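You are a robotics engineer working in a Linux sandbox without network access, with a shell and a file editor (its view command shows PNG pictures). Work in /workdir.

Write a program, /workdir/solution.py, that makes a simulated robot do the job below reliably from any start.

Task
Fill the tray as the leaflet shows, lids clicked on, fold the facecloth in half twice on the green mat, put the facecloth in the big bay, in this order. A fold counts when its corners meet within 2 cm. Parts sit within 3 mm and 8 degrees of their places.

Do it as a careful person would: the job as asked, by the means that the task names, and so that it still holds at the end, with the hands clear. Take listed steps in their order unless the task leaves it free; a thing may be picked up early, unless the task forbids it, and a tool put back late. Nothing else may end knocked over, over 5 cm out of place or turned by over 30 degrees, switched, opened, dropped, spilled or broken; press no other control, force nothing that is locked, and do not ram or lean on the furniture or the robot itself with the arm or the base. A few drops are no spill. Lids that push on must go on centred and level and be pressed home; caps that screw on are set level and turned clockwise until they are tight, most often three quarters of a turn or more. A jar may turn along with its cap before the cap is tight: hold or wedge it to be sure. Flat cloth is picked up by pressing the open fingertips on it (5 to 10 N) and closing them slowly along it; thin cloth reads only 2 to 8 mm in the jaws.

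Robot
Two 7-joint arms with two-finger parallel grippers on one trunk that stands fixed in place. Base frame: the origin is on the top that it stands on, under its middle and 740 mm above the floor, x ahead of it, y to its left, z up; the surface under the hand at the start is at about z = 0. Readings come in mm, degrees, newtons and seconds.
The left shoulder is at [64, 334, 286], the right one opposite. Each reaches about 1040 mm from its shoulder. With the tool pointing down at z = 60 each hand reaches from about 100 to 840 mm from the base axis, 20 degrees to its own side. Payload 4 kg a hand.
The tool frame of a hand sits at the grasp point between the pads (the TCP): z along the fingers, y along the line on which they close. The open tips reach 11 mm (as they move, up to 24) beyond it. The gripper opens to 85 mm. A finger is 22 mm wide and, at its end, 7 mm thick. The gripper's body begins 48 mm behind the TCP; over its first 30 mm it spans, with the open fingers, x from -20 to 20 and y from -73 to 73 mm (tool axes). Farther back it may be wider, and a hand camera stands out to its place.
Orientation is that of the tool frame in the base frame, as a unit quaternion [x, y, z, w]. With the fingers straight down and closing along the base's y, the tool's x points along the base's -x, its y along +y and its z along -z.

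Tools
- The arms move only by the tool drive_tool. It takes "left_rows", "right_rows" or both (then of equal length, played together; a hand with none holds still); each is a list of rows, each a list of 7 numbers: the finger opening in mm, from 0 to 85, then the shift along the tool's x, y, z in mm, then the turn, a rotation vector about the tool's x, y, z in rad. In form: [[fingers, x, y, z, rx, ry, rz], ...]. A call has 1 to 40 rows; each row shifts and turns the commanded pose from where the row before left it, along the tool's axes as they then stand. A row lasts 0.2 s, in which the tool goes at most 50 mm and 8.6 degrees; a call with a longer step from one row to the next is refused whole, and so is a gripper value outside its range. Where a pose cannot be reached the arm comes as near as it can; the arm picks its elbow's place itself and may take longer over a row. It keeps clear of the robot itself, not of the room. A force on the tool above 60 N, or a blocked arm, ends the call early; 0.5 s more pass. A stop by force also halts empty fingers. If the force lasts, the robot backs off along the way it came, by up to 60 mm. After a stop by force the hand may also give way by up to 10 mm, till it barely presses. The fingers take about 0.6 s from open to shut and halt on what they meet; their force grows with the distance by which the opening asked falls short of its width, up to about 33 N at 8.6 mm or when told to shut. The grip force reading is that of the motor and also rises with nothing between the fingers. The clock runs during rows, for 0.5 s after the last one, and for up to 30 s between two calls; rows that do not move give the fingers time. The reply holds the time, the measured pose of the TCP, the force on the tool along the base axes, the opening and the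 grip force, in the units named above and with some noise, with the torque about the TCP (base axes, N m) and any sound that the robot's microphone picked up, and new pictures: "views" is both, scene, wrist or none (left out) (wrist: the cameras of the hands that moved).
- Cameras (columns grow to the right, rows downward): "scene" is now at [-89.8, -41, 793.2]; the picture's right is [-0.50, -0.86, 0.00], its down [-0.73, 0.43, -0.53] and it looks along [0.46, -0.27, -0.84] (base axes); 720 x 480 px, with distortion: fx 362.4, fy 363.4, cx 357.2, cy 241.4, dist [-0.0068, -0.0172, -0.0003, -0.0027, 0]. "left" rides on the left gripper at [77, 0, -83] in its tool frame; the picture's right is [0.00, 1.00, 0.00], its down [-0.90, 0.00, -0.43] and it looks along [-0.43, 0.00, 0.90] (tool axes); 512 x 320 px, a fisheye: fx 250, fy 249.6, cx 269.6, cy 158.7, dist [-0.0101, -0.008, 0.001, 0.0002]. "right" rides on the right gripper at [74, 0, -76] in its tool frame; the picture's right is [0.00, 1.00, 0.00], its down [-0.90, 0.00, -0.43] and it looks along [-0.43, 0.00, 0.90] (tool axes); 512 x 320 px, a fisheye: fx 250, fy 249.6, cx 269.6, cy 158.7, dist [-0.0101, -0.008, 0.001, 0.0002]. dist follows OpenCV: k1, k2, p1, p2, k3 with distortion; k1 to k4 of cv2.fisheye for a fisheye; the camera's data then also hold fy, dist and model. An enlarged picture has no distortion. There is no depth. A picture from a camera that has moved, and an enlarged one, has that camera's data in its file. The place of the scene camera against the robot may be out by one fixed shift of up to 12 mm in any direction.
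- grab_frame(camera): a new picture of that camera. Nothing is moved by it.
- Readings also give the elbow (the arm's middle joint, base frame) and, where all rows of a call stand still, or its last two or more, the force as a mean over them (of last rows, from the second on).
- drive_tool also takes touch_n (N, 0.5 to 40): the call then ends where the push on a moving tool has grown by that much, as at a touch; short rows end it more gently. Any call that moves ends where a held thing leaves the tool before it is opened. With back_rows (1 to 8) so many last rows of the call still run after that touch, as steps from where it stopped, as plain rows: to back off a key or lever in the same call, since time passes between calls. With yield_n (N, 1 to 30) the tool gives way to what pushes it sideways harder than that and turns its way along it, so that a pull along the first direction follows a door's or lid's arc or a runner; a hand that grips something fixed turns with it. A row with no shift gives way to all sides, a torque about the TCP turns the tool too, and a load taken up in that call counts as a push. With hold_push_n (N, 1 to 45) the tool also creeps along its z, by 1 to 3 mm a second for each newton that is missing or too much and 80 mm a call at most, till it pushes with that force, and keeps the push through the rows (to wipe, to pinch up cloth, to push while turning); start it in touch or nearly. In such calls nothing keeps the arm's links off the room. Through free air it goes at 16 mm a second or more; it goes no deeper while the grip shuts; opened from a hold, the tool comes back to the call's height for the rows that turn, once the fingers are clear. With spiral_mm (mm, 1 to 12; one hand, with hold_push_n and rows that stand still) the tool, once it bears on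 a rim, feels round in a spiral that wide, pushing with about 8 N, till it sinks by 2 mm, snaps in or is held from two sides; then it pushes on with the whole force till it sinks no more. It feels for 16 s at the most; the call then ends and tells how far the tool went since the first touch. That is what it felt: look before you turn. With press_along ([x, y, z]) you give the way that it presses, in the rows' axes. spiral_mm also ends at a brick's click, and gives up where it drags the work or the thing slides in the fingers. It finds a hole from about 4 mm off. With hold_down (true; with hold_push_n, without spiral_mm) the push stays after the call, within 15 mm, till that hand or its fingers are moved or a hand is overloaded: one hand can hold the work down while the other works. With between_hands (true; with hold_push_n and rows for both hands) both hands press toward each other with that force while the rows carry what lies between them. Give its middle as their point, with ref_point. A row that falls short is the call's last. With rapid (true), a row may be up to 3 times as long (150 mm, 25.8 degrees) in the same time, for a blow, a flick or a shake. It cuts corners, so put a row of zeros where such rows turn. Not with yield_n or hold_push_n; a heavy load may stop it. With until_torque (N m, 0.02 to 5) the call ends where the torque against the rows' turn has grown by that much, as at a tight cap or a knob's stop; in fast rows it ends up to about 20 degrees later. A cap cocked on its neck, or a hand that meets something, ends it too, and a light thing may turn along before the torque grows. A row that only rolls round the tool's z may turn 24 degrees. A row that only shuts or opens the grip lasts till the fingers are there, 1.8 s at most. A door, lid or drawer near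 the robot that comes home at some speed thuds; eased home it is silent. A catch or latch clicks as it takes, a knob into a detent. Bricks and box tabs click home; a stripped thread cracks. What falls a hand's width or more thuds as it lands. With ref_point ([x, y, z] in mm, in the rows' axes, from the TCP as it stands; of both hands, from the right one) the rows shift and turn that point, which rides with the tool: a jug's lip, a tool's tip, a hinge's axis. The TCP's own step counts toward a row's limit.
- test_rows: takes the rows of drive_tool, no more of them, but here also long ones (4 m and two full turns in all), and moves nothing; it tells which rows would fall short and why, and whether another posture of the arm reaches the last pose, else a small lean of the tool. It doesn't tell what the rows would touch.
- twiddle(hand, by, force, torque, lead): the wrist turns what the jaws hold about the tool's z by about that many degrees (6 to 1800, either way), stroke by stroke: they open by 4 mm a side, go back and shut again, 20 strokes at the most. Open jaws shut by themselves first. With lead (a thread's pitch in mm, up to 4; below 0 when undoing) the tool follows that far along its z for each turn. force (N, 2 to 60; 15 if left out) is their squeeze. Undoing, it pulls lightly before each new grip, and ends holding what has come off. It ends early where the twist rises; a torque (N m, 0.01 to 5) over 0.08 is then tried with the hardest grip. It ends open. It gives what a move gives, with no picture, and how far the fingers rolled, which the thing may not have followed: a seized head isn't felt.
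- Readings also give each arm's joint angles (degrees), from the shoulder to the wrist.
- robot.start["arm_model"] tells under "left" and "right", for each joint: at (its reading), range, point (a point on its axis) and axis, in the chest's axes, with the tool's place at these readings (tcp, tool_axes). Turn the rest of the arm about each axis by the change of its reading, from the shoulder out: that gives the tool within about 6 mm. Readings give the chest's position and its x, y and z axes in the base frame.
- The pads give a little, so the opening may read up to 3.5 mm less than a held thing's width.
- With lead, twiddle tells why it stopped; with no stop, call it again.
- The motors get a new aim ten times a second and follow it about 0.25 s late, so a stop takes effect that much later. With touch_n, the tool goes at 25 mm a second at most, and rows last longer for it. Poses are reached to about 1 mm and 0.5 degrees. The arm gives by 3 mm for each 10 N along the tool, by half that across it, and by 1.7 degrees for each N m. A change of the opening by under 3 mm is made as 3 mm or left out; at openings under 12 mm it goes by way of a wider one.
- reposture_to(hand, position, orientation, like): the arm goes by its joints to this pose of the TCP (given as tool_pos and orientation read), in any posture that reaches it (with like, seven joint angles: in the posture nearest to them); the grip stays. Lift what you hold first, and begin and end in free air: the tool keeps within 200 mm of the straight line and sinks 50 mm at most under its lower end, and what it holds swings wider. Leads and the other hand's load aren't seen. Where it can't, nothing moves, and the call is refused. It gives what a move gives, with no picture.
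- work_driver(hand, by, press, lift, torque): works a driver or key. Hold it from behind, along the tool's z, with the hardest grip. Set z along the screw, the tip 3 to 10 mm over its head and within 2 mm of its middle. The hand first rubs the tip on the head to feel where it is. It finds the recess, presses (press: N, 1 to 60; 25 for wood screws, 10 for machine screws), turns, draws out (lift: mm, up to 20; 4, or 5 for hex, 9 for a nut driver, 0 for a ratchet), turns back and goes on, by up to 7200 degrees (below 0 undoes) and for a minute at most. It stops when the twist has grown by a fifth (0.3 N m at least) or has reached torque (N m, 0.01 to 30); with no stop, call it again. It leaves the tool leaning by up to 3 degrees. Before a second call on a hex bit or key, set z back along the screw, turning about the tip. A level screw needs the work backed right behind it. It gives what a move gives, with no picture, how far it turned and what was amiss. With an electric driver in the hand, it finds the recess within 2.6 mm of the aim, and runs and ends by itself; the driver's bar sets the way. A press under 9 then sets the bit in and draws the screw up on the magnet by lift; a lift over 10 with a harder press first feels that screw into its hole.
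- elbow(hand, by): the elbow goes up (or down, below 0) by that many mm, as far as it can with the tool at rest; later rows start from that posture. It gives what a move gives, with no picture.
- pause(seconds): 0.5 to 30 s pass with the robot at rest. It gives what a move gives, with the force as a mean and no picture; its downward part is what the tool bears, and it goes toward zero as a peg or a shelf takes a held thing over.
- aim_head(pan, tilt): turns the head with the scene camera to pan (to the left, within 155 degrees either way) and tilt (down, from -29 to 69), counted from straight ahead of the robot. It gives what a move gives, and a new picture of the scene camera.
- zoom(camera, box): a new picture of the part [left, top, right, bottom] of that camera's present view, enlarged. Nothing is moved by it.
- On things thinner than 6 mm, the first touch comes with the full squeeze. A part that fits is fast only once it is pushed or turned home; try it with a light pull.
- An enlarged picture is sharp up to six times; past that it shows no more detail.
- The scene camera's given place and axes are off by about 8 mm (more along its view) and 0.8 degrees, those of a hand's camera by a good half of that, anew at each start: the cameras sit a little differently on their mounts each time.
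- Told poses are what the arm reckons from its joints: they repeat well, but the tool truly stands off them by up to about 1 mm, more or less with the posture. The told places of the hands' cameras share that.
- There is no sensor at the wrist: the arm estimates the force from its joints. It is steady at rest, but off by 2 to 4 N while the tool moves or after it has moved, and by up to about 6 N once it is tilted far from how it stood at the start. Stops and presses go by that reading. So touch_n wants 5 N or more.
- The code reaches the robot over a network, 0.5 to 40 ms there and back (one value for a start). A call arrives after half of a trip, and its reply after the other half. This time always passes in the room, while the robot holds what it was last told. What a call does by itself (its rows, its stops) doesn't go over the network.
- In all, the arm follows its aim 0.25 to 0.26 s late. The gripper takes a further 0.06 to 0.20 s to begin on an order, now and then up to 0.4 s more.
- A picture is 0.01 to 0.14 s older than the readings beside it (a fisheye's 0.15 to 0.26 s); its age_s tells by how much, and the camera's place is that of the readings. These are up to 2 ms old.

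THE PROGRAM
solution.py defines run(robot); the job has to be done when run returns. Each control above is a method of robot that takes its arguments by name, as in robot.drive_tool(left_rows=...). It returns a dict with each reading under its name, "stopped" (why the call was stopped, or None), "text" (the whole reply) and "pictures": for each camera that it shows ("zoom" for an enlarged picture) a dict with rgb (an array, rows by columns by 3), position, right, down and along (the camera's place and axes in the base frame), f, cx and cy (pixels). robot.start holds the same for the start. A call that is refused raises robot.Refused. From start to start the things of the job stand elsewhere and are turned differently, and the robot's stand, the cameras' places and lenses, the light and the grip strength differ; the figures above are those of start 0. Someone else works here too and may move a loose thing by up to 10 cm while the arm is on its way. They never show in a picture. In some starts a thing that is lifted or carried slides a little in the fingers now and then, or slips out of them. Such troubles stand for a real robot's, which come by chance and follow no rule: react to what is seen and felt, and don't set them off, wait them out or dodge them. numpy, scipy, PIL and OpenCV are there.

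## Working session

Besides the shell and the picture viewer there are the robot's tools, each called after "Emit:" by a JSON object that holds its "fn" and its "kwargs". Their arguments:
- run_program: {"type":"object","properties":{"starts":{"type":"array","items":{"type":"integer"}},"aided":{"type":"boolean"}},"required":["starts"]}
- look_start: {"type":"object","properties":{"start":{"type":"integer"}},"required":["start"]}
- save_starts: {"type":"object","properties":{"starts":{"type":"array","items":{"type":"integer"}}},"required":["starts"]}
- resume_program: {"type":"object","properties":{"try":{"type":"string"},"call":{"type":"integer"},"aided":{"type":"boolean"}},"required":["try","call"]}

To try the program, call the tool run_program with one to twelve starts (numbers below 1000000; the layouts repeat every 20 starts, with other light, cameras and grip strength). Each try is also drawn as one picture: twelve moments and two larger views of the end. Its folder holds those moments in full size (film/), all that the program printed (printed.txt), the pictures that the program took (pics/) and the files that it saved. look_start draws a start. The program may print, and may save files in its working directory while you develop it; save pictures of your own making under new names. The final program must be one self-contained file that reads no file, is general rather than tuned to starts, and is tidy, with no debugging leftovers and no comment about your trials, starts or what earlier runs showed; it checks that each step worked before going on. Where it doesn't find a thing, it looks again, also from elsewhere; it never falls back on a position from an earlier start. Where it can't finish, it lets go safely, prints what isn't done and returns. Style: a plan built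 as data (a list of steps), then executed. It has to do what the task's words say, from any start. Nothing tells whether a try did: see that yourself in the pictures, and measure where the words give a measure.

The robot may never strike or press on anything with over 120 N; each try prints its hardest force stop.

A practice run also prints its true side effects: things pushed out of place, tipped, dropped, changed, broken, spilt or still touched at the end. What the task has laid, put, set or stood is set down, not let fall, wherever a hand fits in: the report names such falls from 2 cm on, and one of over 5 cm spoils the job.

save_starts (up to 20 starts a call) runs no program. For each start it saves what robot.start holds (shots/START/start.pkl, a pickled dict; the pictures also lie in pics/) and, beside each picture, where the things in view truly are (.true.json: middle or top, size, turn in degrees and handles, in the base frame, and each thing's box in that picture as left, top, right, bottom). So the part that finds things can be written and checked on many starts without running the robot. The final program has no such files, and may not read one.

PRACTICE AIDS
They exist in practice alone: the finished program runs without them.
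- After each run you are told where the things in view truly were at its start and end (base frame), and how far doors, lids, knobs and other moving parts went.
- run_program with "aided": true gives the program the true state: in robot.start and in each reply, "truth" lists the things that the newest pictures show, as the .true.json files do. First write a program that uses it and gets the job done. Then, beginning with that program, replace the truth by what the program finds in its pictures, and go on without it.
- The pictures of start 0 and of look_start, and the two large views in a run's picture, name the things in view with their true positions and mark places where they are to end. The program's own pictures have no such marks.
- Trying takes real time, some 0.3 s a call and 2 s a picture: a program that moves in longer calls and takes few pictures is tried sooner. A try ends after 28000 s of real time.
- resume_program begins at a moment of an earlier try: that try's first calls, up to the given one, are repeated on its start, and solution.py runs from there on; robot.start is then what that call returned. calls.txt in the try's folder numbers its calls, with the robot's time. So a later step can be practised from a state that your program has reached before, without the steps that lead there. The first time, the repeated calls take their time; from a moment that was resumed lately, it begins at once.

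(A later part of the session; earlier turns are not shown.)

```bash
cd /workdir && cat src/g_cloth.py dev/common.py dev/e7.py
```

```text
# ---------------------------------------------------------------- seeing the cloth

PINK = (0.26, -0.04)


@dataclass
class Tip:
    """A point of the cloth's outline that sticks out, with the way inward and how much it looks like a corner."""
    at: np.ndarray
    inward: np.ndarray
    squareness: float
    index: int


class Spread:
    """The cloth's outline as seen from above, in the mat's frame, on a map with a cell for each millimetre."""
    HALF = 450

    def __init__(self, bench, views, level=3.0):
        cells = np.stack(np.meshgrid(*[np.arange(-self.HALF, self.HALF)] * 2), -1)
        ground = bench.poses[MAT] @ np.insert(cells.astype(float), 2, level, -1)
        on_mat = np.all(np.abs(cells) < MAT.shape.size[:2] / 2 - 6, -1)
        pink, pale, shown = np.zeros((3, *on_mat.shape))
        for view in views:
            clear = open_pixels(view).copy()
            for shape, pose in (*view.other_hand, *((t.shape, bench.poses[t]) for t in (MAST, ARM_FOOT, LEAFLET))):
                clear &= ~silhouette(view, shape, pose, 2)
            red, yellow, light = np.moveaxis(tint_map(view), 2, 0)
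            layers = np.dstack([(red > PINK[0]) & (yellow < PINK[1] + 0.15 * red), (red > -0.1) & (light > -0.5), clear])
            seen = sample((layers & clear[..., None]).astype(np.float32), view.project(ground))
            pink, pale, shown = pink + seen[..., 0], pale + seen[..., 1], shown + seen[..., 2]
        pink = cv2.morphologyEx(np.uint8(pink > 0.55 * shown), cv2.MORPH_OPEN, disc(1))
        striped = (pale > 0.55 * shown) & on_mat & (cv2.dilate(pink, disc(14)) > 0)
        bridged = (cv2.morphologyEx(pink, cv2.MORPH_CLOSE, disc(16)) > 0) & ~on_mat
        mask = cv2.morphologyEx(np.uint8((pink > 0) | striped | bridged), cv2.MORPH_CLOSE, disc(3))
        outlines = cv2.findContours(mask, cv2.RETR_EXTERNAL, cv2.CHAIN_APPROX_NONE)[0]
        outline = max(outlines, key=cv2.contourArea, default=np.zeros((1, 1, 2), np.int32))
        self.area = cv2.contourArea(outline)
        self.outline = np.insert(outline[:, 0].astype(float) - self.HALF, 2, 0, -1)
        self.sure = cv2.erode(np.uint8(shown > 0.9), disc(5))[outline[:, 0, 1], outline[:, 0, 0]] > 0
        self.mask = mask

    def run_from(self, index, way, first=8, last=45):
        """The straight line through a stretch of the outline: a point, its direction and the stretch's waviness."""
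        points = self.outline[(index + way * np.arange(first, last)) % len(self.outline)]
        _, sizes, directions = np.linalg.svd(points - points.mean(0), full_matrices=False)
        return points.mean(0), directions[0] * np.sign(directions[0] @ (points[-1] - points[0])), sizes[1] / 6

    def tips(self):
        before, after = (unit(np.roll(self.outline, k, 0) - self.outline) for k in (22, -22))
        sharp = (1 + np.sum(before * after, 1)) * (np.cross(before, after)[:, 2] > 0) * self.sure
        sharp = ndimage.gaussian_filter1d(sharp, 2, mode="wrap")
        found = []
        for index in np.flatnonzero((sharp == ndimage.maximum_filter1d(sharp, 35, mode="wrap")) & (sharp > 0.15)):
            (p, one, wavy), (q, two, other_wavy) = (self.run_from(index, way) for way in (-1, 1))
            angle, at = np.degrees(np.arccos(np.clip(one @ two, -1, 1))), self.outline[index]
            crossing = p + one * np.linalg.lstsq(np.column_stack([one, -two]), q - p, rcond=None)[0][0]
            flaws = [(angle - 88) / 20, max(wavy, other_wavy) / 2, norm(crossing - at) / 7]
            found.append(Tip(crossing if flaws[2] < 1 else at, unit(before[index] + after[index]),
                             float(np.exp(-0.5 * np.sum(np.square(flaws)))), index))
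        return found

    def hem(self):
        """The two corners, left first, of a long straight edge that faces away from the right arm's foot."""
        best, pair = 0.1, None
        for first, second in itertools.permutations(self.tips, 2):
            span = second.at - first.at
            if not (250 < norm(span) < 340 and abs(heading(span)) < 35):
                continue
            along, out = (self.outline - first.at) @ unit(span), (self.outline - first.at) @ np.cross(UP, unit(span))
            covered = len(np.unique(along[(np.abs(out) < 14) & (along > 0) & (along < norm(span))] // 4)) * 4
            square = min(first.inward @ toward(heading(span) - 45), second.inward @ toward(heading(span) - 135))
            if covered > 0.95 * norm(span) and square > 0.93 and min(first.squareness, second.squareness) > best:
                best, pair = min(first.squareness, second.squareness), (first.at, second.at)
        return pair


def find_mat(bench):
    hand, tray = bench.rig.left, bench.poses[TRAY]
    views = []
    for point in ([-330, 70, 390], [-250, 20, 390], [-400, 120, 390]):
        views.append(bench.look_from(hand, tray @ point, tray.yaw + 90))
        ways = turned_ways(MAT, Pose(), tray.yaw - 45, tray.yaw + 45)
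        if bench.spot(views, MAT, tray @ [-330, 0, 0], 150 * len(views), ways, 0.4):
            return
    raise StepFailed("the green mat was not found")


def watch_cloth(bench, hand, level=3.0):
    """Looks down on the mat."""
    mat = bench.poses[MAT]
    hand.fingers = 85.0
    point = [-20 if hand is bench.rig.left else 80, 75, 390]
    spread = Spread(bench, [bench.look_from(hand, mat @ point, mat.yaw + 90)], level)
    log('  see', show_spread(bench, spread))
    return spread


# ---------------------------------------------------------------- handling the cloth

FAR_HEM = 140.0
INSET = 17.0
TABLE_GRIP = 27.0


def cloth_pose(bench, hand, point, closing, leeway=0):
    """The handiest pose at a point of the mat's frame, closing about along a heading of that frame; or None."""
    mat = bench.poses[MAT]
    options = []
    for twist, flip, lean in itertools.product(range(-leeway, leeway + 1, 15), (-90, 90), range(-32, 33, 4)):
        facing = mat.yaw + closing + twist + flip
        pose = Pose(mat @ point - UP * 24, hand_axes(facing, lean, facing)) @ Pose((0, 0, -24))
        if hand.slack(pose) > 4:
            options.append((abs(lean) + 0.2 * abs(twist) + 0.1 * abs(hand.roll(pose)), pose))
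    for _, pose in sorted(options, key=lambda option: option[0]):
        own = [(gripper_shape(40), pose), (hand.wrist, pose)]
        if bench.hand_gap(hand, pose.raised(12), 40, [MAT], 8) > 5 and all(
                gap_between(*a, *b, 30) > 25 for a, b in itertools.product(own, hand.other.bodies())):
            return pose
    return None


def pinch(bench, hand, pose, opening=30.0):
    """Presses the open fingertips on the cloth and closes them; tells whether they hold some."""
    hand.fingers = opening
    bench.travel(hand, pose.raised(62), rest=1)
    if norm(hand.pose.at - pose.raised(62).at) > 6:
        return False
    hand.move(pose.raised(-8), speed=SLOW, touch_n=6)
    hand.press_down(7, 3)
    hand.set_fingers(0, rows=int(opening / 3.5), rest=2, hold_push_n=7, press_along=(-UP @ pose.axes).tolist())
    log('  pinch', hand.side, touv(hand.pose.at), hand.width, hand.force)
    hand.shift(UP * 25, speed=STEADY)
    log('   lifted', hand.width, cloth_truth(bench))
    return holds_cloth(hand)


def holds_cloth(hand):
    return hand.fingers == 0 and hand.width > 0.7


def let_go(rig, *hands):
    for hand in hands:
        hand.fingers = 40.0
    rig.drive({hand: [[opening, 0, 0, 0, 0, 0, 0] for opening in (14, 22, 31, 40, 40)] for hand in hands})
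    rig.move({hand: [hand.pose.raised(70)] for hand in hands}, STEADY)


def park_right(bench):
    hand = bench.rig.right
    point = bench.poses[TRAY] @ [30, 0, 260]
    bench.travel(hand, hand.leaned(point, hand.outward(point)))


def holding_pose(bench, hand, point, facing=0.0):
    """The most upright pose with the fingertips at this point of the mat's frame."""
    mat = bench.poses[MAT]
    pose = hand.leaned(mat @ point + UP * 24, mat.yaw + facing)
    return Pose(mat @ point, pose.axes) @ Pose((0, 0, -24))


def lead(bench, hand, points, facing=0.0, speed=STEADY):
    return hand.move(*(holding_pose(bench, hand, point, facing) for point in points), speed=speed, rest=2)


def lead_both(bench, lefts, rights, speed=STEADY):
    paths = {hand: [holding_pose(bench, hand, point) for point in points]
             for hand, points in ((bench.rig.left, lefts), (bench.rig.right, rights))}
    return bench.rig.move(paths, speed, rest=2)


def lead_apart(bench, span, way, speed=STEADY):
    """Both hands follow a way of (y, z) points across the mat, this far apart."""
    lead_both(bench, *([(max(10, span / 2 - 135) + side * span / 2, y, z) for y, z in way] for side in (-1, 1)), speed)


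def fingertips(bench, hand):
    return bench.poses[MAT].inverse @ (hand.pose @ [0, 0, 24])


def pinch_tip(bench, hand, tips):
    """Pinches the first of these tips that the hand reaches; returns it if it then holds the cloth."""
    for tip in tips:
        pose = cloth_pose(bench, hand, tip.at + tip.inward * 22 + UP * TABLE_GRIP, heading(tip.inward), 90)
        if pose:
            log('  tip', hand.side, tip.at[:2], tip.squareness)
            return tip if pinch(bench, hand, pose) else None
    return None


def draw_out(bench):
    """Lifts the cloth with the left hand and lays it out along the mat, so that its lowest corner trails."""
    hand = bench.rig.left
    lead(bench, hand, [at_height(fingertips(bench, hand), 200), (60, 90, 400), (170, 70, 410)], speed=FAST)
    lead(bench, hand, [(170, 70, 330), (-50, 140, 190), (-235, 215, 60)])


def hang_between(bench, span):
    """Lifts the cloth with both hands till it hangs free over the mat's far edge."""
    tips = [[at_height(fingertips(bench, hand), 130)] for hand in (bench.rig.left, bench.rig.right)]
    lead_both(bench, *tips)
    lead_apart(bench, span, [(110, 340), (165, 340)])


def draw_taut(bench, span):
    """Moves the hands apart till the cloth between them pulls; returns a distance at which it is just slack."""
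    hands, most = (bench.rig.left, bench.rig.right), 335
    ways = {hand: [hand.pose.shifted(bench.poses[MAT].axes[:, 0] * way * (most - span) / 2)]
            for hand, way in zip(hands, (-1, 1))}
    reply = bench.rig.move(ways, 10, touch_n=5)
    span = norm(fingertips(bench, hands[0]) - fingertips(bench, hands[1]))
    log('  taut', span, reply['stopped'], *[(h.force.round(), h.width) for h in hands], cloth_truth(bench))
    return span - 5


def lay_down(bench, span):
    lead_apart(bench, span, [(160, 290), (80, 240), (-45, 100), (-45, 40)])


def open_hem(bench):
    """Works the cloth open till one of its edges lies straight on the mat; returns that edge's corners."""
    rig = bench.rig
    left, right = rig.left, rig.right
    lays = 0
    for _ in range(12):
        hand = right if holds_cloth(left) else left
        spread = watch_cloth(bench, hand)
        hem = hand is left and spread.hem()
        if holds_cloth(right) and (hem or lays == 4):
            let_go(rig, right)
        if hem:
            return hem
        if not holds_cloth(hand.other):
            lays = 0
            park_right(bench)
            if pinch_tip(bench, left, sorted(spread.tips, key=lambda tip: -tip.squareness - tip.at[1] / 200)):
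                draw_out(bench)
            continue
        held = fingertips(bench, hand.other)
        trailing = toward(-20 if hand is right else 110)
        tip = pinch_tip(bench, hand, sorted(spread.tips, key=lambda tip: -tip.at @ trailing - 40 * tip.squareness))
        if tip:
            span = float(np.clip(norm(tip.at + tip.inward * 22 - held) - 15, 175, 320))
            hang_between(bench, span)
            lay_down(bench, draw_taut(bench, span))
            let_go(rig, left)
            lays += 1
    raise StepFailed("the facecloth could not be spread")


def first_fold(bench):
    rig = bench.rig
    corners = open_hem(bench)
    side, along = norm(corners[1] - corners[0]), unit(corners[1] - corners[0])
    for hand, corner, way in ((rig.left, corners[0], 1), (rig.right, corners[1], -1)):
        point = corner + (way * along - np.cross(UP, along)) * INSET + UP * TABLE_GRIP
        pose = cloth_pose(bench, hand, point, heading(along) + 90, 45)
        if not pose or not pinch(bench, hand, pose, 28):
            raise StepFailed("a corner of the facecloth was not caught")
    span = side - 2 * INSET
    hang_between(bench, span)
    log('  hung', span, cloth_truth(bench))
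    drop = side - INSET
    lead_apart(bench, span, [(165, drop - 10), (110, drop - 30), (-45, drop / 2 - 10)], CARRYING)
    views = [hand.look(bench.poses[MAT] @ [10 + way * 110, FAR_HEM - 30, 0], 160) for hand, way in ((rig.left, -1), (rig.right, 1))]
    ends = []
    for view, way in zip(views, (-1, 1)):
        spread = Spread(bench, [view])
        log('  half', show_spread(bench, spread))
        ends.append(min(spread.tips, key=lambda tip: norm(tip.at - [10 + way * side / 2, FAR_HEM, 0])).at)
    along = unit(ends[1] - ends[0])
    out = np.cross(UP, along)
    middle = (ends[0] + ends[1]) / 2
    arc = [(-side / 2, drop / 2 - 8), (-side / 2 + 60, drop / 2 - 25), (-45, 70), (-INSET - 5, 30), (-INSET, 8)]
    lead_both(bench, *([middle + way * along * span / 2 + out * y + UP * z for y, z in arc] for way in (-1, 1)), CARRYING)
    log('  over', cloth_truth(bench))
    let_go(rig, rig.left, rig.right)
    park_right(bench)


def box_of(spread):
    """The rectangle round the outline: its pose, with x nearest the mat's, and its size."""
    (x, y), size, angle = cv2.minAreaRect(np.float32(spread.outline[:, :2]))
    return standing(x, y, 0, wrap(angle, 90)), np.array(size if abs(wrap(angle, 180)) < 45 else size[::-1])


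def second_fold(bench):
    hand = bench.rig.left
    box, (length, width) = box_of(watch_cloth(bench, hand, 6))
    log('  box', box.at, box.yaw, length, width)
    pose = cloth_pose(bench, hand, box @ [-length / 2 + EDGE_INSET, 0, TABLE_GRIP], box.yaw)
    if not pose or not pinch(bench, hand, pose, EDGE_OPENING):
        raise StepFailed("the end of the facecloth was not caught")
    facing = split_axes(pose.axes)[0] - bench.poses[MAT].yaw
    reach = length / 2 - INSET
    arc = [(-reach * np.cos(a), 0, 10 + 0.85 * reach * np.sin(a)) for a in np.radians(np.arange(30, 181, 25))]
    lead(bench, hand, box @ arc, facing, CARRYING)
    log('  over', cloth_truth(bench))
    let_go(bench.rig, hand)


def stow_cloth(bench):
    rig, hand = bench.rig, bench.rig.right
    box, (length, width) = box_of(watch_cloth(bench, rig.left, 10))
    log('  box', box.at, box.yaw, length, width, rig.left.look(bench.poses[MAT] @ box.at, 130).n)
    bench.travel(rig.left, holding_pose(bench, rig.left, (-100, 150, 300), 90))
    pose = cloth_pose(bench, hand, box @ [length / 2 - EDGE_INSET, 0, TABLE_GRIP], box.yaw)
    if not pose or not pinch(bench, hand, pose, EDGE_OPENING + 10):
        raise StepFailed("the folded facecloth was not caught")
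    bay = bench.poses[MAT].inverse @ bench.poses[TRAY] @ standing(0, 63, 8)
    facing = split_axes(pose.axes)[0] - bench.poses[MAT].yaw - box.yaw + bay.yaw
    drop = length - INSET
    lead(bench, hand, [box @ [0, 0, drop * 0.8], box @ [0, 0, drop + 50], bay @ [-60, 0, drop + 42]], facing, CARRYING)
    log('  hung', cloth_truth(bench), rig.left.look(hand.pose.at - UP * 90, 150).n)
    lead(bench, hand, bay @ [(-68, 0, drop), (-20, 0, drop - 25), (35, 0, 65), (length / 2 - INSET, 0, 10)], facing, CARRYING)
    let_go(rig, hand)
    log('  stowed', bench.look_from(hand, bench.poses[TRAY] @ [-40, 63, 250]).n, cloth_truth(bench))

# ---- dev only
import re,pickle,time,traceback
np.set_printoptions(precision=1,suppress=True,linewidth=200)
def log(*a):
    with open('log.txt','a') as f: print(re.sub(r'(?<=\S) +',' ',' '.join(str(round(x,2) if isinstance(x,float) else x) for x in a)).replace('[ ','[').replace(' ]',']'),file=f)
def uv(u,v,z=0): return np.array([(u+v)*.70711,(v-u)*.70711,z])
def touv(p): p=np.asarray(p,float); return np.stack([(p[...,0]-p[...,1])*.70711,(p[...,0]+p[...,1])*.70711,p[...,2]],-1)
NCALL=[0]; T0=time.time()
_call=Rig.call
def _dcall(self,name,**a):
    NCALL[0]+=1
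    r=_call(self,name,**a)
    if r['stopped'] and 'as much as was asked' not in r['stopped']: log('  STOP',NCALL[0],r['stopped'])
    for k in r:
        if k not in ('stopped','text','t','truth','pictures','chest position','chest axes','head pan, tilt') and not k.startswith(('left_','right_')) and 'joints allow' not in k and 'as much as was asked' not in str(r[k]) and name not in ('test_rows','zoom','grab_frame'): log('  #',NCALL[0],k,':',r[k])
    return r
Rig.call=_dcall
_look=Hand.look
def _dlook(self,*a,**k):
    v=_look(self,*a,**k); v.n=NCALL[0]
    with open('views.pkl','ab') as f:
        pickle.dump(dict(n=v.n,side=self.side,f=v.f,middle=v.middle,told_eye=v.told_eye,told_axes=v.told_axes,mount=v.mount.copy(),table_tint=v.table_tint.copy(),tool=(v.tool.at,v.tool.axes),opening=v.opening,other=[(h.pose.at,h.pose.axes,h.width,h.camera.at) for h in (self.rig.left,self.rig.right) if h is not self][0],truth=self.rig.readings.get('truth'),args=a,tag=TAG[0]),f)
    return v
Hand.look=_dlook
TAG=['']
def truth(rig,n):
    for t in rig.readings.get('truth') or []:
        if t['name']==n: return t
def tcloth(rig,tag=''):
    t=truth(rig,'facecloth')
    if t: log('  cloth',tag,NCALL[0],rig.readings['t'],touv(t['own_corners']).round().astype(int).tolist(),t['lies_open'],t['top_z'],'w',rig.left.width,rig.right.width)
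    return t and np.array(t['own_corners'])
import os
START=int(os.getcwd().split('start')[-1].split('_')[0]) if 'start' in os.getcwd() else -1
def off(a,b): return 'd%s r%s'%(a.at-b.at,np.degrees(Rotation.from_matrix(a.axes@b.axes.T).as_rotvec()))
def terr(rig,thing,pose):
    t=truth(rig,thing.name)
    if not t: return 'TRUE ?'
    return 'TRUE%s yaw %.0f tilt %s/%.0f'%(pose@thing.shape.middle-(t.get('centre') or t['top']),wrap(pose.yaw-t['yaw'],thing.period or 1e-3),t.get('tilt'),pose.tilt)
def save(bench,tag):
    r=bench.rig
    with open('state.pkl','ab') as f: pickle.dump(dict(tag=tag,t=r.readings['t'],poses={k.name:(p.at,p.axes) for k,p in bench.poses.items()},hands=[(h.mount,h.table_tint,h.fingers) for h in (r.left,r.right)]),f)
def cloth_truth(bench):
    t=truth(bench.rig,'facecloth')
    if not t: return 'n%d'%NCALL[0]
    c=bench.poses[MAT].inverse@np.array(t['own_corners']); D=np.linalg.norm(c-np.roll(c,-1,0),axis=1)
    g=' '.join('%s%d:%.0f'%(h.side[0],np.argmin(d),d.min()) for h in (bench.rig.left,bench.rig.right) if h.fingers==0 for d in [np.linalg.norm(c-fingertips(bench,h),axis=1)])
    return 'n%d T%s D%s open %s top %s %s'%(NCALL[0],str(c.round().astype(int).tolist()).replace(' ',''),D.round().astype(int),t['lies_open'],t['top_z'],g)
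def show_spread(bench,s):
    return 'area %.2f '%(s.area/9e4)+' '.join('(%.0f,%.0f|%.1f)'%(*t.at[:2],t.squareness) for t in s.tips)+' '+cloth_truth(bench)
EDGE_INSET,EDGE_OPENING=((20,40),(12,50))[START%2]
def run(robot):
    bench=Bench(Rig(robot))
    try:
        for f in (find_tray,find_leaflet,post_watcher,park_right,find_mat,first_fold,second_fold,stow_cloth):
            TAG[0]=f.__name__; f(bench); log(f.__name__,NCALL[0],bench.rig.readings['t'],time.time()-T0); save(bench,f.__name__)
    except Exception: log(traceback.format_exc())
    log('END',bench.rig.readings['t'],time.time()-T0)
```

```bash
cd /workdir && cat src/c_shapes.py src/d_fit.py
```

```text
# ---------------------------------------------------------------- shapes

class Solid:
    """A convex body between two polygons with equally many corners."""

    def __init__(self, lower, upper, paint=None):
        n = len(lower)
        self.corners, self.paint = np.vstack([lower, upper]), paint
        i, j = np.arange(n), (np.arange(n) + 1) % n
        sides = unit(np.cross(upper[j] - lower[i], upper[i] - lower[j]))
        self.normals = np.vstack([sides, -UP, UP])
        self.offsets = (self.corners @ self.normals.T).max(0)
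        self.edges = np.vstack([np.c_[i, j], np.c_[i, j] + n, np.c_[j, j + n]])
        self.faces = np.vstack([np.c_[i, [n] * n], np.c_[i, [n + 1] * n], np.c_[i, j]])
        self.sharp = np.arange(3 * n) < (3 * n if n == 4 else 2 * n)
        self.crisp = np.ones(3 * n, bool)

    def smooth(self, lower=True, upper=True):
        """Marks rims that only show where they are part of the outline."""
        n = len(self.corners) // 2
        self.sharp[:n], self.sharp[n:2 * n] = not lower, not upper
        return self

    def only(self, lower=False, upper=False, sides=False):
        """Keeps the edges that are crisp enough in pictures to measure by."""
        self.crisp = np.repeat([lower, upper, sides], len(self.corners) // 2)
        return self

    def showing(self, eye):
        front = (self.normals @ eye > self.offsets)[self.faces]
        return self.crisp & np.where(self.sharp, front.any(1), front[:, 0] != front[:, 1])

    def distance(self, points):
        return (points @ self.normals.T - self.offsets).max(-1)

    def entry(self, points, eye, skin=0.0):
        """At which share of the way from the eye to each point the line enters the body, if it does."""
        near = eye @ self.normals.T - self.offsets + skin
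        slope = (points - eye) @ self.normals.T
        cut = -near / np.where(np.abs(slope) < 1e-9, 1e-9, slope)
        enters = np.where(slope <= -1e-9, cut, 0).max(-1)
        return np.where(enters < np.where(slope <= -1e-9, 9, cut).min(-1), enters, np.inf)


def rectangle(x0, x1, y0, y1, z):
    return np.array([[x0, y0, z], [x1, y0, z], [x1, y1, z], [x0, y1, z]], float)


def oval(a, b, z, x=0.0, y=0.0):
    angles = np.linspace(0, 2 * np.pi, 32, endpoint=False)
    return np.column_stack([x + a * np.cos(angles), y + b * np.sin(angles), np.full(32, float(z))])


def rounded(length, width, radius, z):
    angles = np.radians([quarter + a for quarter in (0, 90, 180, 270) for a in (1, 30, 60, 89)])
    arc = np.column_stack([np.cos(angles), np.sin(angles)])
    return np.c_[np.sign(arc) * [length / 2 - radius, width / 2 - radius] + arc * radius, np.full(16, float(z))]


def block(length, width, z0, z1, x=0.0, y=0.0, paint=None):
    span = x - length / 2, x + length / 2, y - width / 2, y + width / 2
    return Solid(rectangle(*span, z0), rectangle(*span, z1), paint)


def drum(radius, z0, z1, top=None, x=0.0, y=0.0, paint=None):
    top = top or radius
    return Solid(oval(radius, radius, z0, x, y), oval(top, top, z1, x, y), paint)


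def ring(outer, inner, z0, z1, x=0.0, y=0.0, paint=None):
    return [drum(outer, z0, z1, None, x, y, paint), drum(inner, z1 - 0.01, z1, None, x, y)]


def fence(length, width, wall, z0, z1, x=0.0, y=0.0, paint=None):
    """Four walls with these outer measures."""
    return ([block(wall, width, z0, z1, x + s * (length - wall) / 2, y, paint) for s in (-1, 1)]
            + [block(length - 2 * wall, wall, z0, z1, x, y + s * (width - wall) / 2, paint) for s in (-1, 1)])


def tops(solids):
    return [s.only(upper=True) for s in solids]


def inner_tops(solids):
    for s in tops(solids):
        s.crisp &= s.normals[s.faces[:, 0]] @ s.corners.mean(0) < -1
    return solids


class Shape:
    def __init__(self, *solids):
        self.solids = solids
        self.corners = np.vstack([s.corners for s in solids])
        firsts = np.cumsum([0] + [len(s.corners) for s in solids])
        self.edges = np.vstack([s.edges + first for s, first in zip(solids, firsts)])
        self.size = np.ptp(self.corners, axis=0)
        self.middle = self.corners.min(0) + self.size / 2
        self.radius = float(np.linalg.norm(self.corners - self.middle, axis=1).max())
        self.cloud = self.along(self.edges, 3.0)[0]

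    def crust(self):
        """Points all over the surface."""
        spans = zip(self.corners.min(0), self.corners.max(0), (self.size // 9 + 2).astype(int))
        points = np.stack(np.meshgrid(*(np.linspace(*span) for span in spans)), -1).reshape(-1, 3)
        return np.vstack([self.cloud[::2], points[np.abs(self.distance(points) + 3) < 4]])

    def spread(self, edges, spacing):
        """Evenly spaced spots on these edges: each spot's edge and its share of the way along it."""
        lengths = np.linalg.norm(self.corners[edges[:, 1]] - self.corners[edges[:, 0]], axis=1)
        ends = np.cumsum(lengths)
        marks = np.arange(spacing / 2, lengths.sum(), spacing)
        which = np.minimum(np.searchsorted(ends, marks), len(edges) - 1)
        return edges[which], 1 - (ends[which] - marks) / lengths[which]

    def along(self, edges, spacing):
        edges, share = self.spread(edges, spacing)
        a, b = self.corners[edges[:, 0]], self.corners[edges[:, 1]]
        return a + (b - a) * share[:, None], unit(b - a)

    def hides(self, points, eye, skin=0.15):
        return np.min([s.entry(points, eye, skin) for s in self.solids], 0) < 1

    def distance(self, points):
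        return np.min([s.distance(points) for s in self.solids], 0)

    def outline(self, eye, spacing):
        """Points and directions of the edges that can be seen from this eye."""
        showing = np.concatenate([s.showing(eye) for s in self.solids])
        points, directions = self.along(self.edges[showing], spacing)
        seen = ~self.hides(points, eye)
        return points[seen], directions[seen]

    def patches(self, eye, count=22):
        """Points that this eye sees with their paints, and points just beside the outline."""
        first, second = np.linalg.svd((self.middle - eye)[None])[2][1:]
        steps = np.linspace(-1.15, 1.15, count) * self.radius
        grid = (self.middle + steps[:, None, None] * first + steps[:, None] * second).reshape(-1, 3)
        entries = np.array([s.entry(grid, eye) for s in self.solids])
        hit = np.isfinite(entries.min(0))
        beside = ndimage.binary_dilation(hit.reshape(count, count), np.ones((3, 3))).ravel() & ~hit
        paints = np.array([s.paint or "" for s in self.solids])[entries.argmin(0)]
        return eye + (grid - eye)[hit] * entries.min(0)[hit, None], paints[hit], grid[beside]


@functools.cache
def gripper_shape(opening):
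    """The gripper with its fingers, in the tool frame."""
    tip, side = tip_reach(opening), opening / 2
    solids = [block(40, 120 + opening * 0.2, -94, -64), block(40, 60, -64, -48)]
    for s in (-1, 1):
        def span(half, near, far, z):
            return rectangle(-half, half, *sorted((s * near, s * far)), z)
        solids += [block(22, 7, tip - 38, tip, y=s * (side + 3.5)),
                   Solid(span(14, side, side + 27, tip - 38), span(8, side + 6, side + 13, tip - 5)),
                   Solid(span(22, 2 + side * 0.5, 58 + side * 0.38, -66), span(15, side, side + 29, tip - 37))]
    return Shape(*solids)


def wrist_shape(lens):
    """All of the hand behind the gripper's linkage, with its camera at `lens`."""
    return Shape(drum(38, -145, -94), drum(46, -310, -145), block(24, 34, -118, -77, x=-43),
                 block(44, 92, -160, -133, x=57), block(36, 28, lens[2] - 30, lens[2] + 7, x=lens[0] + 4),
                 block(40, 12, -122, lens[2] - 14, x=55))


def soap_shape():
    levels = [rounded(67 - 2 * inset, 39 - 2 * inset, 4.6 - inset, z)
              for inset, z in ((3.2, 0), (1.1, 1.5), (0, 4), (0, 19.3), (1.1, 21.8), (3.2, 23.3))]
    return Shape(*(Solid(lower, upper, "cream").smooth() for lower, upper in zip(levels, levels[1:])))


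def leaflet_shape():
    """A board that leans back, with the frames of its panels."""
    def on_board(x0, x1, low, high):
        (y0, z0), (y1, z1) = (np.array([-96.0, 12.0]) + np.array([0.53, 0.848]) * share for share in (low, high))
        return Solid(rectangle(x0, x1, y0, y0 + 0.1, z0), rectangle(x0, x1, y1, y1 + 0.1, z1), "paper")
    panels = [on_board(x - 49, x + 49, low, low + 80) for x in (-150, -50, 50, 150) for low in (11, 93, 175)]
    stand = Solid(rectangle(-209, 209, -102, 96, 0), rectangle(-209, 209, 62, 66, 264)).only()
    return Shape(on_board(-210, 210, 0, 297), *panels, stand)


def gap_between(first, first_pose, second, second_pose, limit=25.0):
    """The room between two shapes, counted up to `limit`; below 0 where they overlap."""
    if norm(first_pose @ first.middle - second_pose @ second.middle) < first.radius + second.radius + limit:
        for shape, other, place in ((first, second, first_pose.inverse @ second_pose),
                                    (second, first, second_pose.inverse @ first_pose)):
            points = place @ other.cloud
            near = points[np.all(np.abs(points - shape.middle) < shape.size / 2 + max(limit, 0), 1)]
            limit = float(shape.distance(near).min(initial=limit))
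    return limit


# ---------------------------------------------------------------- the things of the job

@dataclass(frozen=True, eq=False)
class Grip:
    """Fingertips at `tips` in the thing's frame, closing along the heading `across` on this width."""
    tips: tuple
    across: float
    width: float

    def pose(self, pitch=0.0, flipped=False):
        facing = self.across + (90 if flipped else -90)
        axes = hand_axes(facing, pitch, facing)
        tips = np.array(self.tips) + UP * 8 * abs(np.sin(np.radians(pitch)))
        return Pose(tips - axes[:, 2] * tip_reach(self.width), axes)


@dataclass(frozen=True, eq=False)
class Thing:
    """`period` is the turn in degrees after which it looks the same; 0 for what is round."""
    name: str
    paint: str
    period: int
    shape: Shape
    grips: tuple = ()

    def alike(self, pose):
        """All the poses that cannot be told from this one."""
        return [pose @ standing(0, 0, 0, yaw) for yaw in range(0, 360, self.period or 15)]


RINGS = tops([*ring(14.5, 11.5, 8, 34, 72, -66, "wood"), *ring(13, 11, 8, 20, 30, -100, "wood"),
              *ring(18, 15.6, 8, 22, 72, -132, "wood")])
TRAY = Thing("tray", "wood", 360, Shape(*RINGS, block(210, 330, 0, 8, paint="wood").only(), *tops([
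    *fence(210, 330, 6, 8, 28, paint="wood"), block(198, 6, 8, 28, y=-36, paint="wood"),
    block(94, 66, 8, 15, -48, -120, "wood"), block(100, 14, 8, 20, -44, -57, "wood")])))
MAT = Thing("green mat", "mat", 180, Shape(block(380, 360, -0.1, 0, paint="mat").only(upper=True)))
MAST = Thing("robot's mast", "", 360, Shape(drum(52, 0, 60), block(170, 84, 60, 140, -8), block(50, 44, 140, 900, -60)))
ARM_FOOT = Thing("right arm's foot", "", 360, Shape(drum(50, 0, 200), drum(62, 200, 345), block(40, 60, 0, 105, -45)))
LEAFLET = Thing("wash set leaflet", "paper", 360, leaflet_shape())
HOLDER = Thing("brush holder", "brown", 360, Shape(
    block(43.6, 169.4, 0, 8, paint="brown"), block(18, 107, 8, 20, y=27, paint="brown").only(upper=True),
    drum(17, 8, 30, y=-62, paint="brown").only(upper=True, sides=True)))
CASE = Thing("soap case", "teal", 180, Shape(
    block(84.7, 56.7, 0, 10, paint="teal"), *tops(fence(78.3, 50.3, 2, 10, 19, paint="teal")),
    *inner_tops(fence(74.3, 46.3, 1.2, 10, 17.8, paint="teal"))),
    (Grip((0, 23.5, 11.5), 90, 3.2), Grip((37.5, 0, 11.5), 0, 3.2)))
SOAP = Thing("soap bar", "cream", 180, soap_shape(), (Grip((0, 0, 11), 90, 39), Grip((0, 0, 11), 0, 67)))
LID = Thing("soap case lid", "teal", 180, Shape(block(84.6, 56.6, 0, 21.8, paint="teal")),
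            (Grip((0, 0, 11), 90, 56.6),))
COMB = Thing("pocket comb", "horn", 180, Shape(block(89.5, 3.6, 0, 34, paint="horn")), (Grip((0, 0, 17), 90, 3.6),))
BRUSH = Thing("toothbrush", "blue", 360, Shape(
    drum(9, 0, 57, paint="blue").smooth(False), drum(11.4, 57, 60, paint="blue"),
    drum(10.3, 60, 64, paint="blue").smooth(), drum(10.3, 64, 77, 2.7, paint="blue").smooth(),
    drum(2.7, 77, 97, paint="blue").smooth(), block(9, 3.8, 97, 119, y=1.4, paint="blue"),
    block(8.3, 6, 99.6, 117, y=-3.5, paint="white")), (Grip((0, 0, 90), 0, 9),))
BRUSH_CAP = Thing("toothbrush cap", "sky", 0, Shape(drum(11.95, 0, 63.7, paint="sky")), (Grip((0, 0, 36), 0, 24),))
TUBE = Thing("toothpaste tube", "red", 180, Shape(drum(12.7, 0, 20, paint="red"), *(
    Solid(*(oval(13 + (z - 20) * 0.092, 13 - (z - 20) * 0.176, z) for z in span), paint).smooth(True, span[1] < 90)
    for span, paint in (((20, 34), "white"), ((34, 47), "red"), ((47, 90), "white")))), (Grip((0, 0, 55), 90, 14),))
BALM = Thing("balm stick", "orange", 0, Shape(
    drum(8.45, 0, 33.3, paint="orange"), drum(6.4, 33.3, 46, paint="white"), drum(5.2, 46, 49.3),
    drum(5.2, 49.3, 52, 3)), (Grip((0, 0, 18), 0, 17),))
BALM_CAP = Thing("balm cap", "orange", 0, Shape(drum(8.9, 0, 21.4, paint="orange")), (Grip((0, 0, 5), 0, 18),))


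# ---------------------------------------------------------------- fitting shapes to pictures

@per_view
def gradients(view):
    logs = np.log(cv2.GaussianBlur(view.rgb.astype(np.float32), (0, 0), 1.2) + 30)
    grey = logs.mean(2, keepdims=True)
    image = 0.6 * grey + 1.5 * (logs - grey)
    return [cv2.Sobel(image, cv2.CV_32F, *order, scale=1 / 8) for order in ((1, 0), (0, 1))]


def edge_evidence(over, beside):
    """From 0 to 1, given how steeply the picture changes across a line and along it."""
    strength = np.maximum(over - 1.2 * beside - 0.003, 0)
    return strength / (strength + 0.02)


@per_view
def edge_maps(view, blur):
    """For eight directions of an edge, the evidence for one within about `blur` pixels."""
    gx, gy = gradients(view)
    steep = [np.linalg.norm(gx * float(np.cos(a)) + gy * float(np.sin(a)), axis=-1) for a in np.arange(8) * np.pi / 8]
    widened = (cv2.dilate(edge_evidence(steep[k - 4], steep[k]), disc(blur // 2)) for k in range(8))
    return np.array([cv2.GaussianBlur(image, (0, 0), blur / 2) for image in widened], np.float16)


def silhouette(view, shape, pose, grow=0):
    mask = np.zeros(view.rgb.shape[:2], np.uint8)
    for solid in shape.solids:
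        corners = pose @ solid.corners
        corners = corners[(corners - view.eye) @ view.axes[:, 2] > 3]
        if len(corners) > 2:
            cv2.fillConvexPoly(mask, cv2.convexHull(np.clip(view.project(corners), -2e4, 2e4).astype(np.int32)), 1)
    return cv2.dilate(mask, np.ones((2 * grow + 1,) * 2)) > 0


@per_view
def open_pixels(view):
    """Where the camera's own fingers are not in the way."""
    clear = ~silhouette(view, gripper_shape(round(view.opening)), view.tool, 3)
    clear[[0, -1]] = clear[:, [0, -1]] = False
    return clear


def tally(view, maps, points, layers=0):
    """For each row of points, the mean of the maps where the view shows them and the share that it shows."""
    pixels = np.clip(view.project(points) + 0.5, 0, np.array(view.rgb.shape[1::-1]) - 1).astype(int)
    seen = open_pixels(view)[pixels[..., 1], pixels[..., 0]]
    return np.array([(maps[layers, pixels[..., 1], pixels[..., 0]] * seen).mean(-1, float), seen.mean(-1)])


def unscreened(view, points, screens):
    seen = np.ones(len(points), bool)
    for shape, pose in (*screens, *view.other_hand):
        seen &= ~shape.hides(pose.inverse @ points, pose.inverse @ view.eye, skin=0.3)
    seen[0] = True
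    return seen


def match(views, thing, pose, slides=np.zeros((1, 3)), tolerance=0.8, screens=()):
    """From 0 to 1, how well edges and colours show the thing at this pose, for each of the slides."""
    shape, totals = thing.shape, np.zeros((3, 2, len(slides)))
    for view in views:
        middle = pose @ shape.middle
        if not view.frames(view.project(middle + slides), -100).any():
            continue
        eye = pose.inverse @ (view.eye - slides.mean(0))
        points, directions = shape.outline(eye, max(shape.radius / 25, tolerance * 2))
        along = view.project(pose @ (points + directions)) - view.project(pose @ points)
        bins = np.rint(np.arctan2(along[:, 1], along[:, 0]) * 8 / np.pi).astype(int) % 8
        blur = int(np.clip(1.5 ** round(np.log(tolerance * view.f / norm(middle - view.eye)) / np.log(1.5)), 2, 25))
        seen = unscreened(view, pose @ points, screens)
        totals[0] += tally(view, edge_maps(view, blur), pose @ points[seen] + slides[:, None], bins[seen])
        inside, paints, beside = shape.patches(eye, 15 if len(slides) > 1 else 31)
        seen = unscreened(view, pose @ inside, screens)
        for paint in set(paints[seen]):
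            chosen = seen & (paints == paint)
            totals[1] += (tally(view, paint_map(view, paint)[None], pose @ inside[chosen] + slides[:, None])
                          * chosen.sum() / seen.sum())
        totals[2] += tally(view, paint_map(view, thing.paint)[None], pose @ beside + slides[:, None])
    edges, colour, spill = totals[:, 0] / (totals[:, 1] + 0.1)
    return np.sqrt(edges * colour * (1 - 0.6 * spill))


@functools.cache
def grid(reach, step):
    steps = np.arange(-(reach // step), reach // step + 1) * step
    return np.array([(x, y, 0.0) for x in steps for y in steps])


def search_step(thing):
    return float(np.clip(thing.shape.radius / 13, 2.5, 9))


def turned_ways(thing, rest, first, last):
    """A way to rest, turned from one heading to another in steps fine enough for a search."""
    step = np.degrees(1.8 * search_step(thing) / thing.shape.radius)
    return [standing(0, 0, 0, yaw) @ rest for yaw in np.arange(first, last + 0.1, step)]


def search(views, thing, middle, reach, ways):
    """Likely poses of a thing that rests in one of these ways within `reach` of a point, the best first."""
    step = search_step(thing)
    tile = min(max(60, thing.shape.radius), reach)
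    marks = np.array([s.corners.mean(0) for s in thing.shape.solids if s.paint == thing.paint]) * [0.3, 0.3, 1]
    found = []
    for corner, way in itertools.product(grid(reach + 0.9 * tile, 2 * tile), ways):
        pose, slides = way.shifted(middle + corner), grid(tile, step)
        colour, seen = sum(tally(v, paint_map(v, thing.paint)[None], pose @ marks + slides[:, None]) for v in views)
        slides = slides[colour / (seen + 0.3) > 0.2]
        if len(slides):
            scores = match(views, thing, pose, slides, step)
            found.append((scores.max(), pose.shifted(slides[scores.argmax()])))
    distinct = []
    for _, pose in sorted(found, key=lambda entry: -entry[0]):
        if all(norm(pose.at - other.at) > 4 * step or pose.angle_to(other) > 40 for other in distinct):
            distinct.append(pose)
            yield pose


class EdgeScan:
    """How strong an edge the picture shows across each of a shape's edge points, `reach` mm to either side."""

    def __init__(self, view, points, directions, reach):
        inside = view.frames(view.project(points), 4)
        self.view, self.inside, self.points = view, inside, points[inside]
        self.pixels = view.project(self.points)
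        along = unit(view.project(self.points + directions[inside] * 0.1) - self.pixels)
        self.across = along[:, ::-1] * [-1, 1]
        self.scale = view.f / norm(points.mean(0) - view.eye)
        self.half = int(reach * self.scale) + 3
        self.offsets = np.arange(-self.half, self.half + 1.0)
        spots = self.pixels[:, None] + self.across[:, None] * self.offsets[:, None]
        gx, gy = (np.mean([sample(g, spots + along[:, None] * k) for k in (-2, 0, 2)], 0) for g in gradients(view))
        over, beside = (np.linalg.norm(gx * d[:, None, :1] + gy * d[:, None, 1:], axis=-1)
                        for d in (self.across, along))
        middle, before, after = over[:, 1:-1], over[:, :-2], over[:, 2:]
        self.peaks = self.offsets[1:-1] + (after - before) / np.maximum(4 * middle - 2 * before - 2 * after, 1e-9)
        self.weights = ((middle > before) & (middle >= after)) * edge_evidence(over, beside)[:, 1:-1]

    def shift_to(self, points):
        """How many pixels these points lie across the edge from the scanned ones."""
        return np.sum((self.view.project(points) - self.pixels) * self.across, -1)

    def support(self, shifts, blur):
        """The summed evidence for edges at these shifts; the last axis runs over the points."""
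        sigma = max(blur * self.scale, 1.0)
        spread = np.minimum(ndimage.gaussian_filter1d(self.weights, sigma, axis=1, mode="constant") * sigma * 2.5, 1)
        columns = np.clip(np.rint(shifts).astype(int) + self.half - 1, 0, spread.shape[1] - 1)
        return spread[np.arange(len(spread)), columns].sum(-1)

    def nearest(self, shifts, blur):
        """For each point the likeliest edge near its shift, and a weight."""
        sigma = max(blur * self.scale, 1.2)
        likely = self.weights * np.exp(-0.5 * (np.clip(self.peaks - shifts[:, None], -999, 999) / sigma) ** 2)
        best = np.arange(len(likely)), likely.argmax(1)
        return np.where(likely[best] > 0, self.peaks[best], shifts), likely[best]


def slopes_of(function, count):
    base = function(np.zeros(count))
    return np.column_stack([(function(step) - base) / 0.02 for step in np.eye(count) * 0.02])


def solve_scans(scans, slopes, shifts, blurs, stiffness, pull=0.0):
    """The change of parameters that lays the scanned points on edges, starting from these shifts."""
    cuts = np.cumsum([len(s.points) for s in scans])[:-1]
    for blur in blurs:
        found, weights = np.hstack([s.nearest(part, blur) for s, part in zip(scans, np.split(shifts, cuts))])
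        weighted = slopes.T * weights
        change = np.linalg.solve(weighted @ slopes + np.diag(stiffness), weighted @ found - stiffness * pull)
        shifts = slopes @ change
    return change, weights


def scan_shape(view, shape, pose, reach, screens=()):
    """Scans for the edges of a shape that neither the camera's own hand nor the `screens` hide."""
    points, directions = shape.outline(pose.inverse @ view.eye, max(0.6, shape.radius / 50))
    points, directions = pose @ points, directions @ pose.axes.T
    seen = unscreened(view, points, (*screens, (gripper_shape(round(view.opening)), view.tool)))
    return EdgeScan(view, points[seen], directions[seen], reach)


def best_slide(scans, reach, ways=((1, 0, 0), (0, 1, 0))):
    """The shift along these ways, up to `reach`, that lays most scanned points on edges."""
    steps = np.linspace(-reach, reach, 25)
    slides = np.array(list(itertools.product(steps, repeat=len(ways))))
    score = sum(s.support(slides @ [s.shift_to(s.points + way) for way in ways], reach / 24) for s in scans)
    return slides[np.argmax(score * (1 - 0.03 * np.linalg.norm(slides, axis=1) / reach))] @ np.array(ways)


ON_TABLE = (20, 20, 0.01, 0.01, 0.01, 20)
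LOOSE = (20, 20, 1.0, 2.0, 2.0, 20)
IN_SEAT = (1, 1, 0.1, 0.5, 0.5, 1)


def refine(views, shape, pose, reach, play=ON_TABLE, screens=(), frame=None):
    """Lays a shape's edges on the pictures'. `play` is how far it may go along and about the frame's axes."""
    frame = frame or Pose(pose @ shape.middle)
    ways = frame.axes.T[np.argsort(play[:3])[1:]]
    total = np.zeros(6)

    def moved(change):
        return frame @ Pose(change[:3], turn(np.radians(change[3:]))) @ frame.inverse @ pose

    for span in (reach, max(reach / 2.5, 1), max(reach / 6, 0.8)):
        now = moved(total)
        scans = [s for s in (scan_shape(v, shape, now, span * 1.8, screens) for v in views) if len(s.points) > 5]
        if not scans:
            break
        slopes = slopes_of(lambda change: np.concatenate(
            [s.shift_to(moved(total + change) @ (now.inverse @ s.points)) for s in scans]), 6)
        slide = best_slide(scans, span, ways)
        start = np.concatenate([s.shift_to(s.points + slide) for s in scans])
        blurs = np.maximum(span * np.array([0.4, 0.3, 0.25, 0.2, 0.2]), 0.3)
        total += solve_scans(scans, slopes, start, blurs, 8 / np.square(play), total)[0]
    return moved(total)


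def fit_mount(views, shape, pose, reaches, pose_known=False):
    """Corrects the mount of the camera that took these views of one fixed thing; returns its pose and the support."""
    mount = views[0].mount
    for reach in reaches:
        scans = [scan_shape(v, shape, pose, reach * 1.5) for v in views]

        def moved(change):
            return standing(*(pose.at[:2] + change[6:8]), pose.at[2], pose.yaw + change[8])

        def shifts_by(change):
            mount[:] += change[:6]
            shifts = [s.shift_to(moved(change) @ (pose.inverse @ s.points)) for s in scans]
            mount[:] -= change[:6]
            return np.concatenate(shifts)

        start = np.concatenate([s.shift_to(s.points + best_slide([s], reach)) for s in scans])
        stiffness = np.array([5.0] * 3 + [500.0] * 3 + [1e9 if pose_known else 1e-3] * 3)
        change, weights = solve_scans(scans, slopes_of(shifts_by, 9), start, [max(reach / 12, 0.4)] * 4,
                                      stiffness, np.r_[mount, 0, 0, 0])
        mount += change[:6]
        pose = moved(change)
    return pose, float(weights.mean())
```

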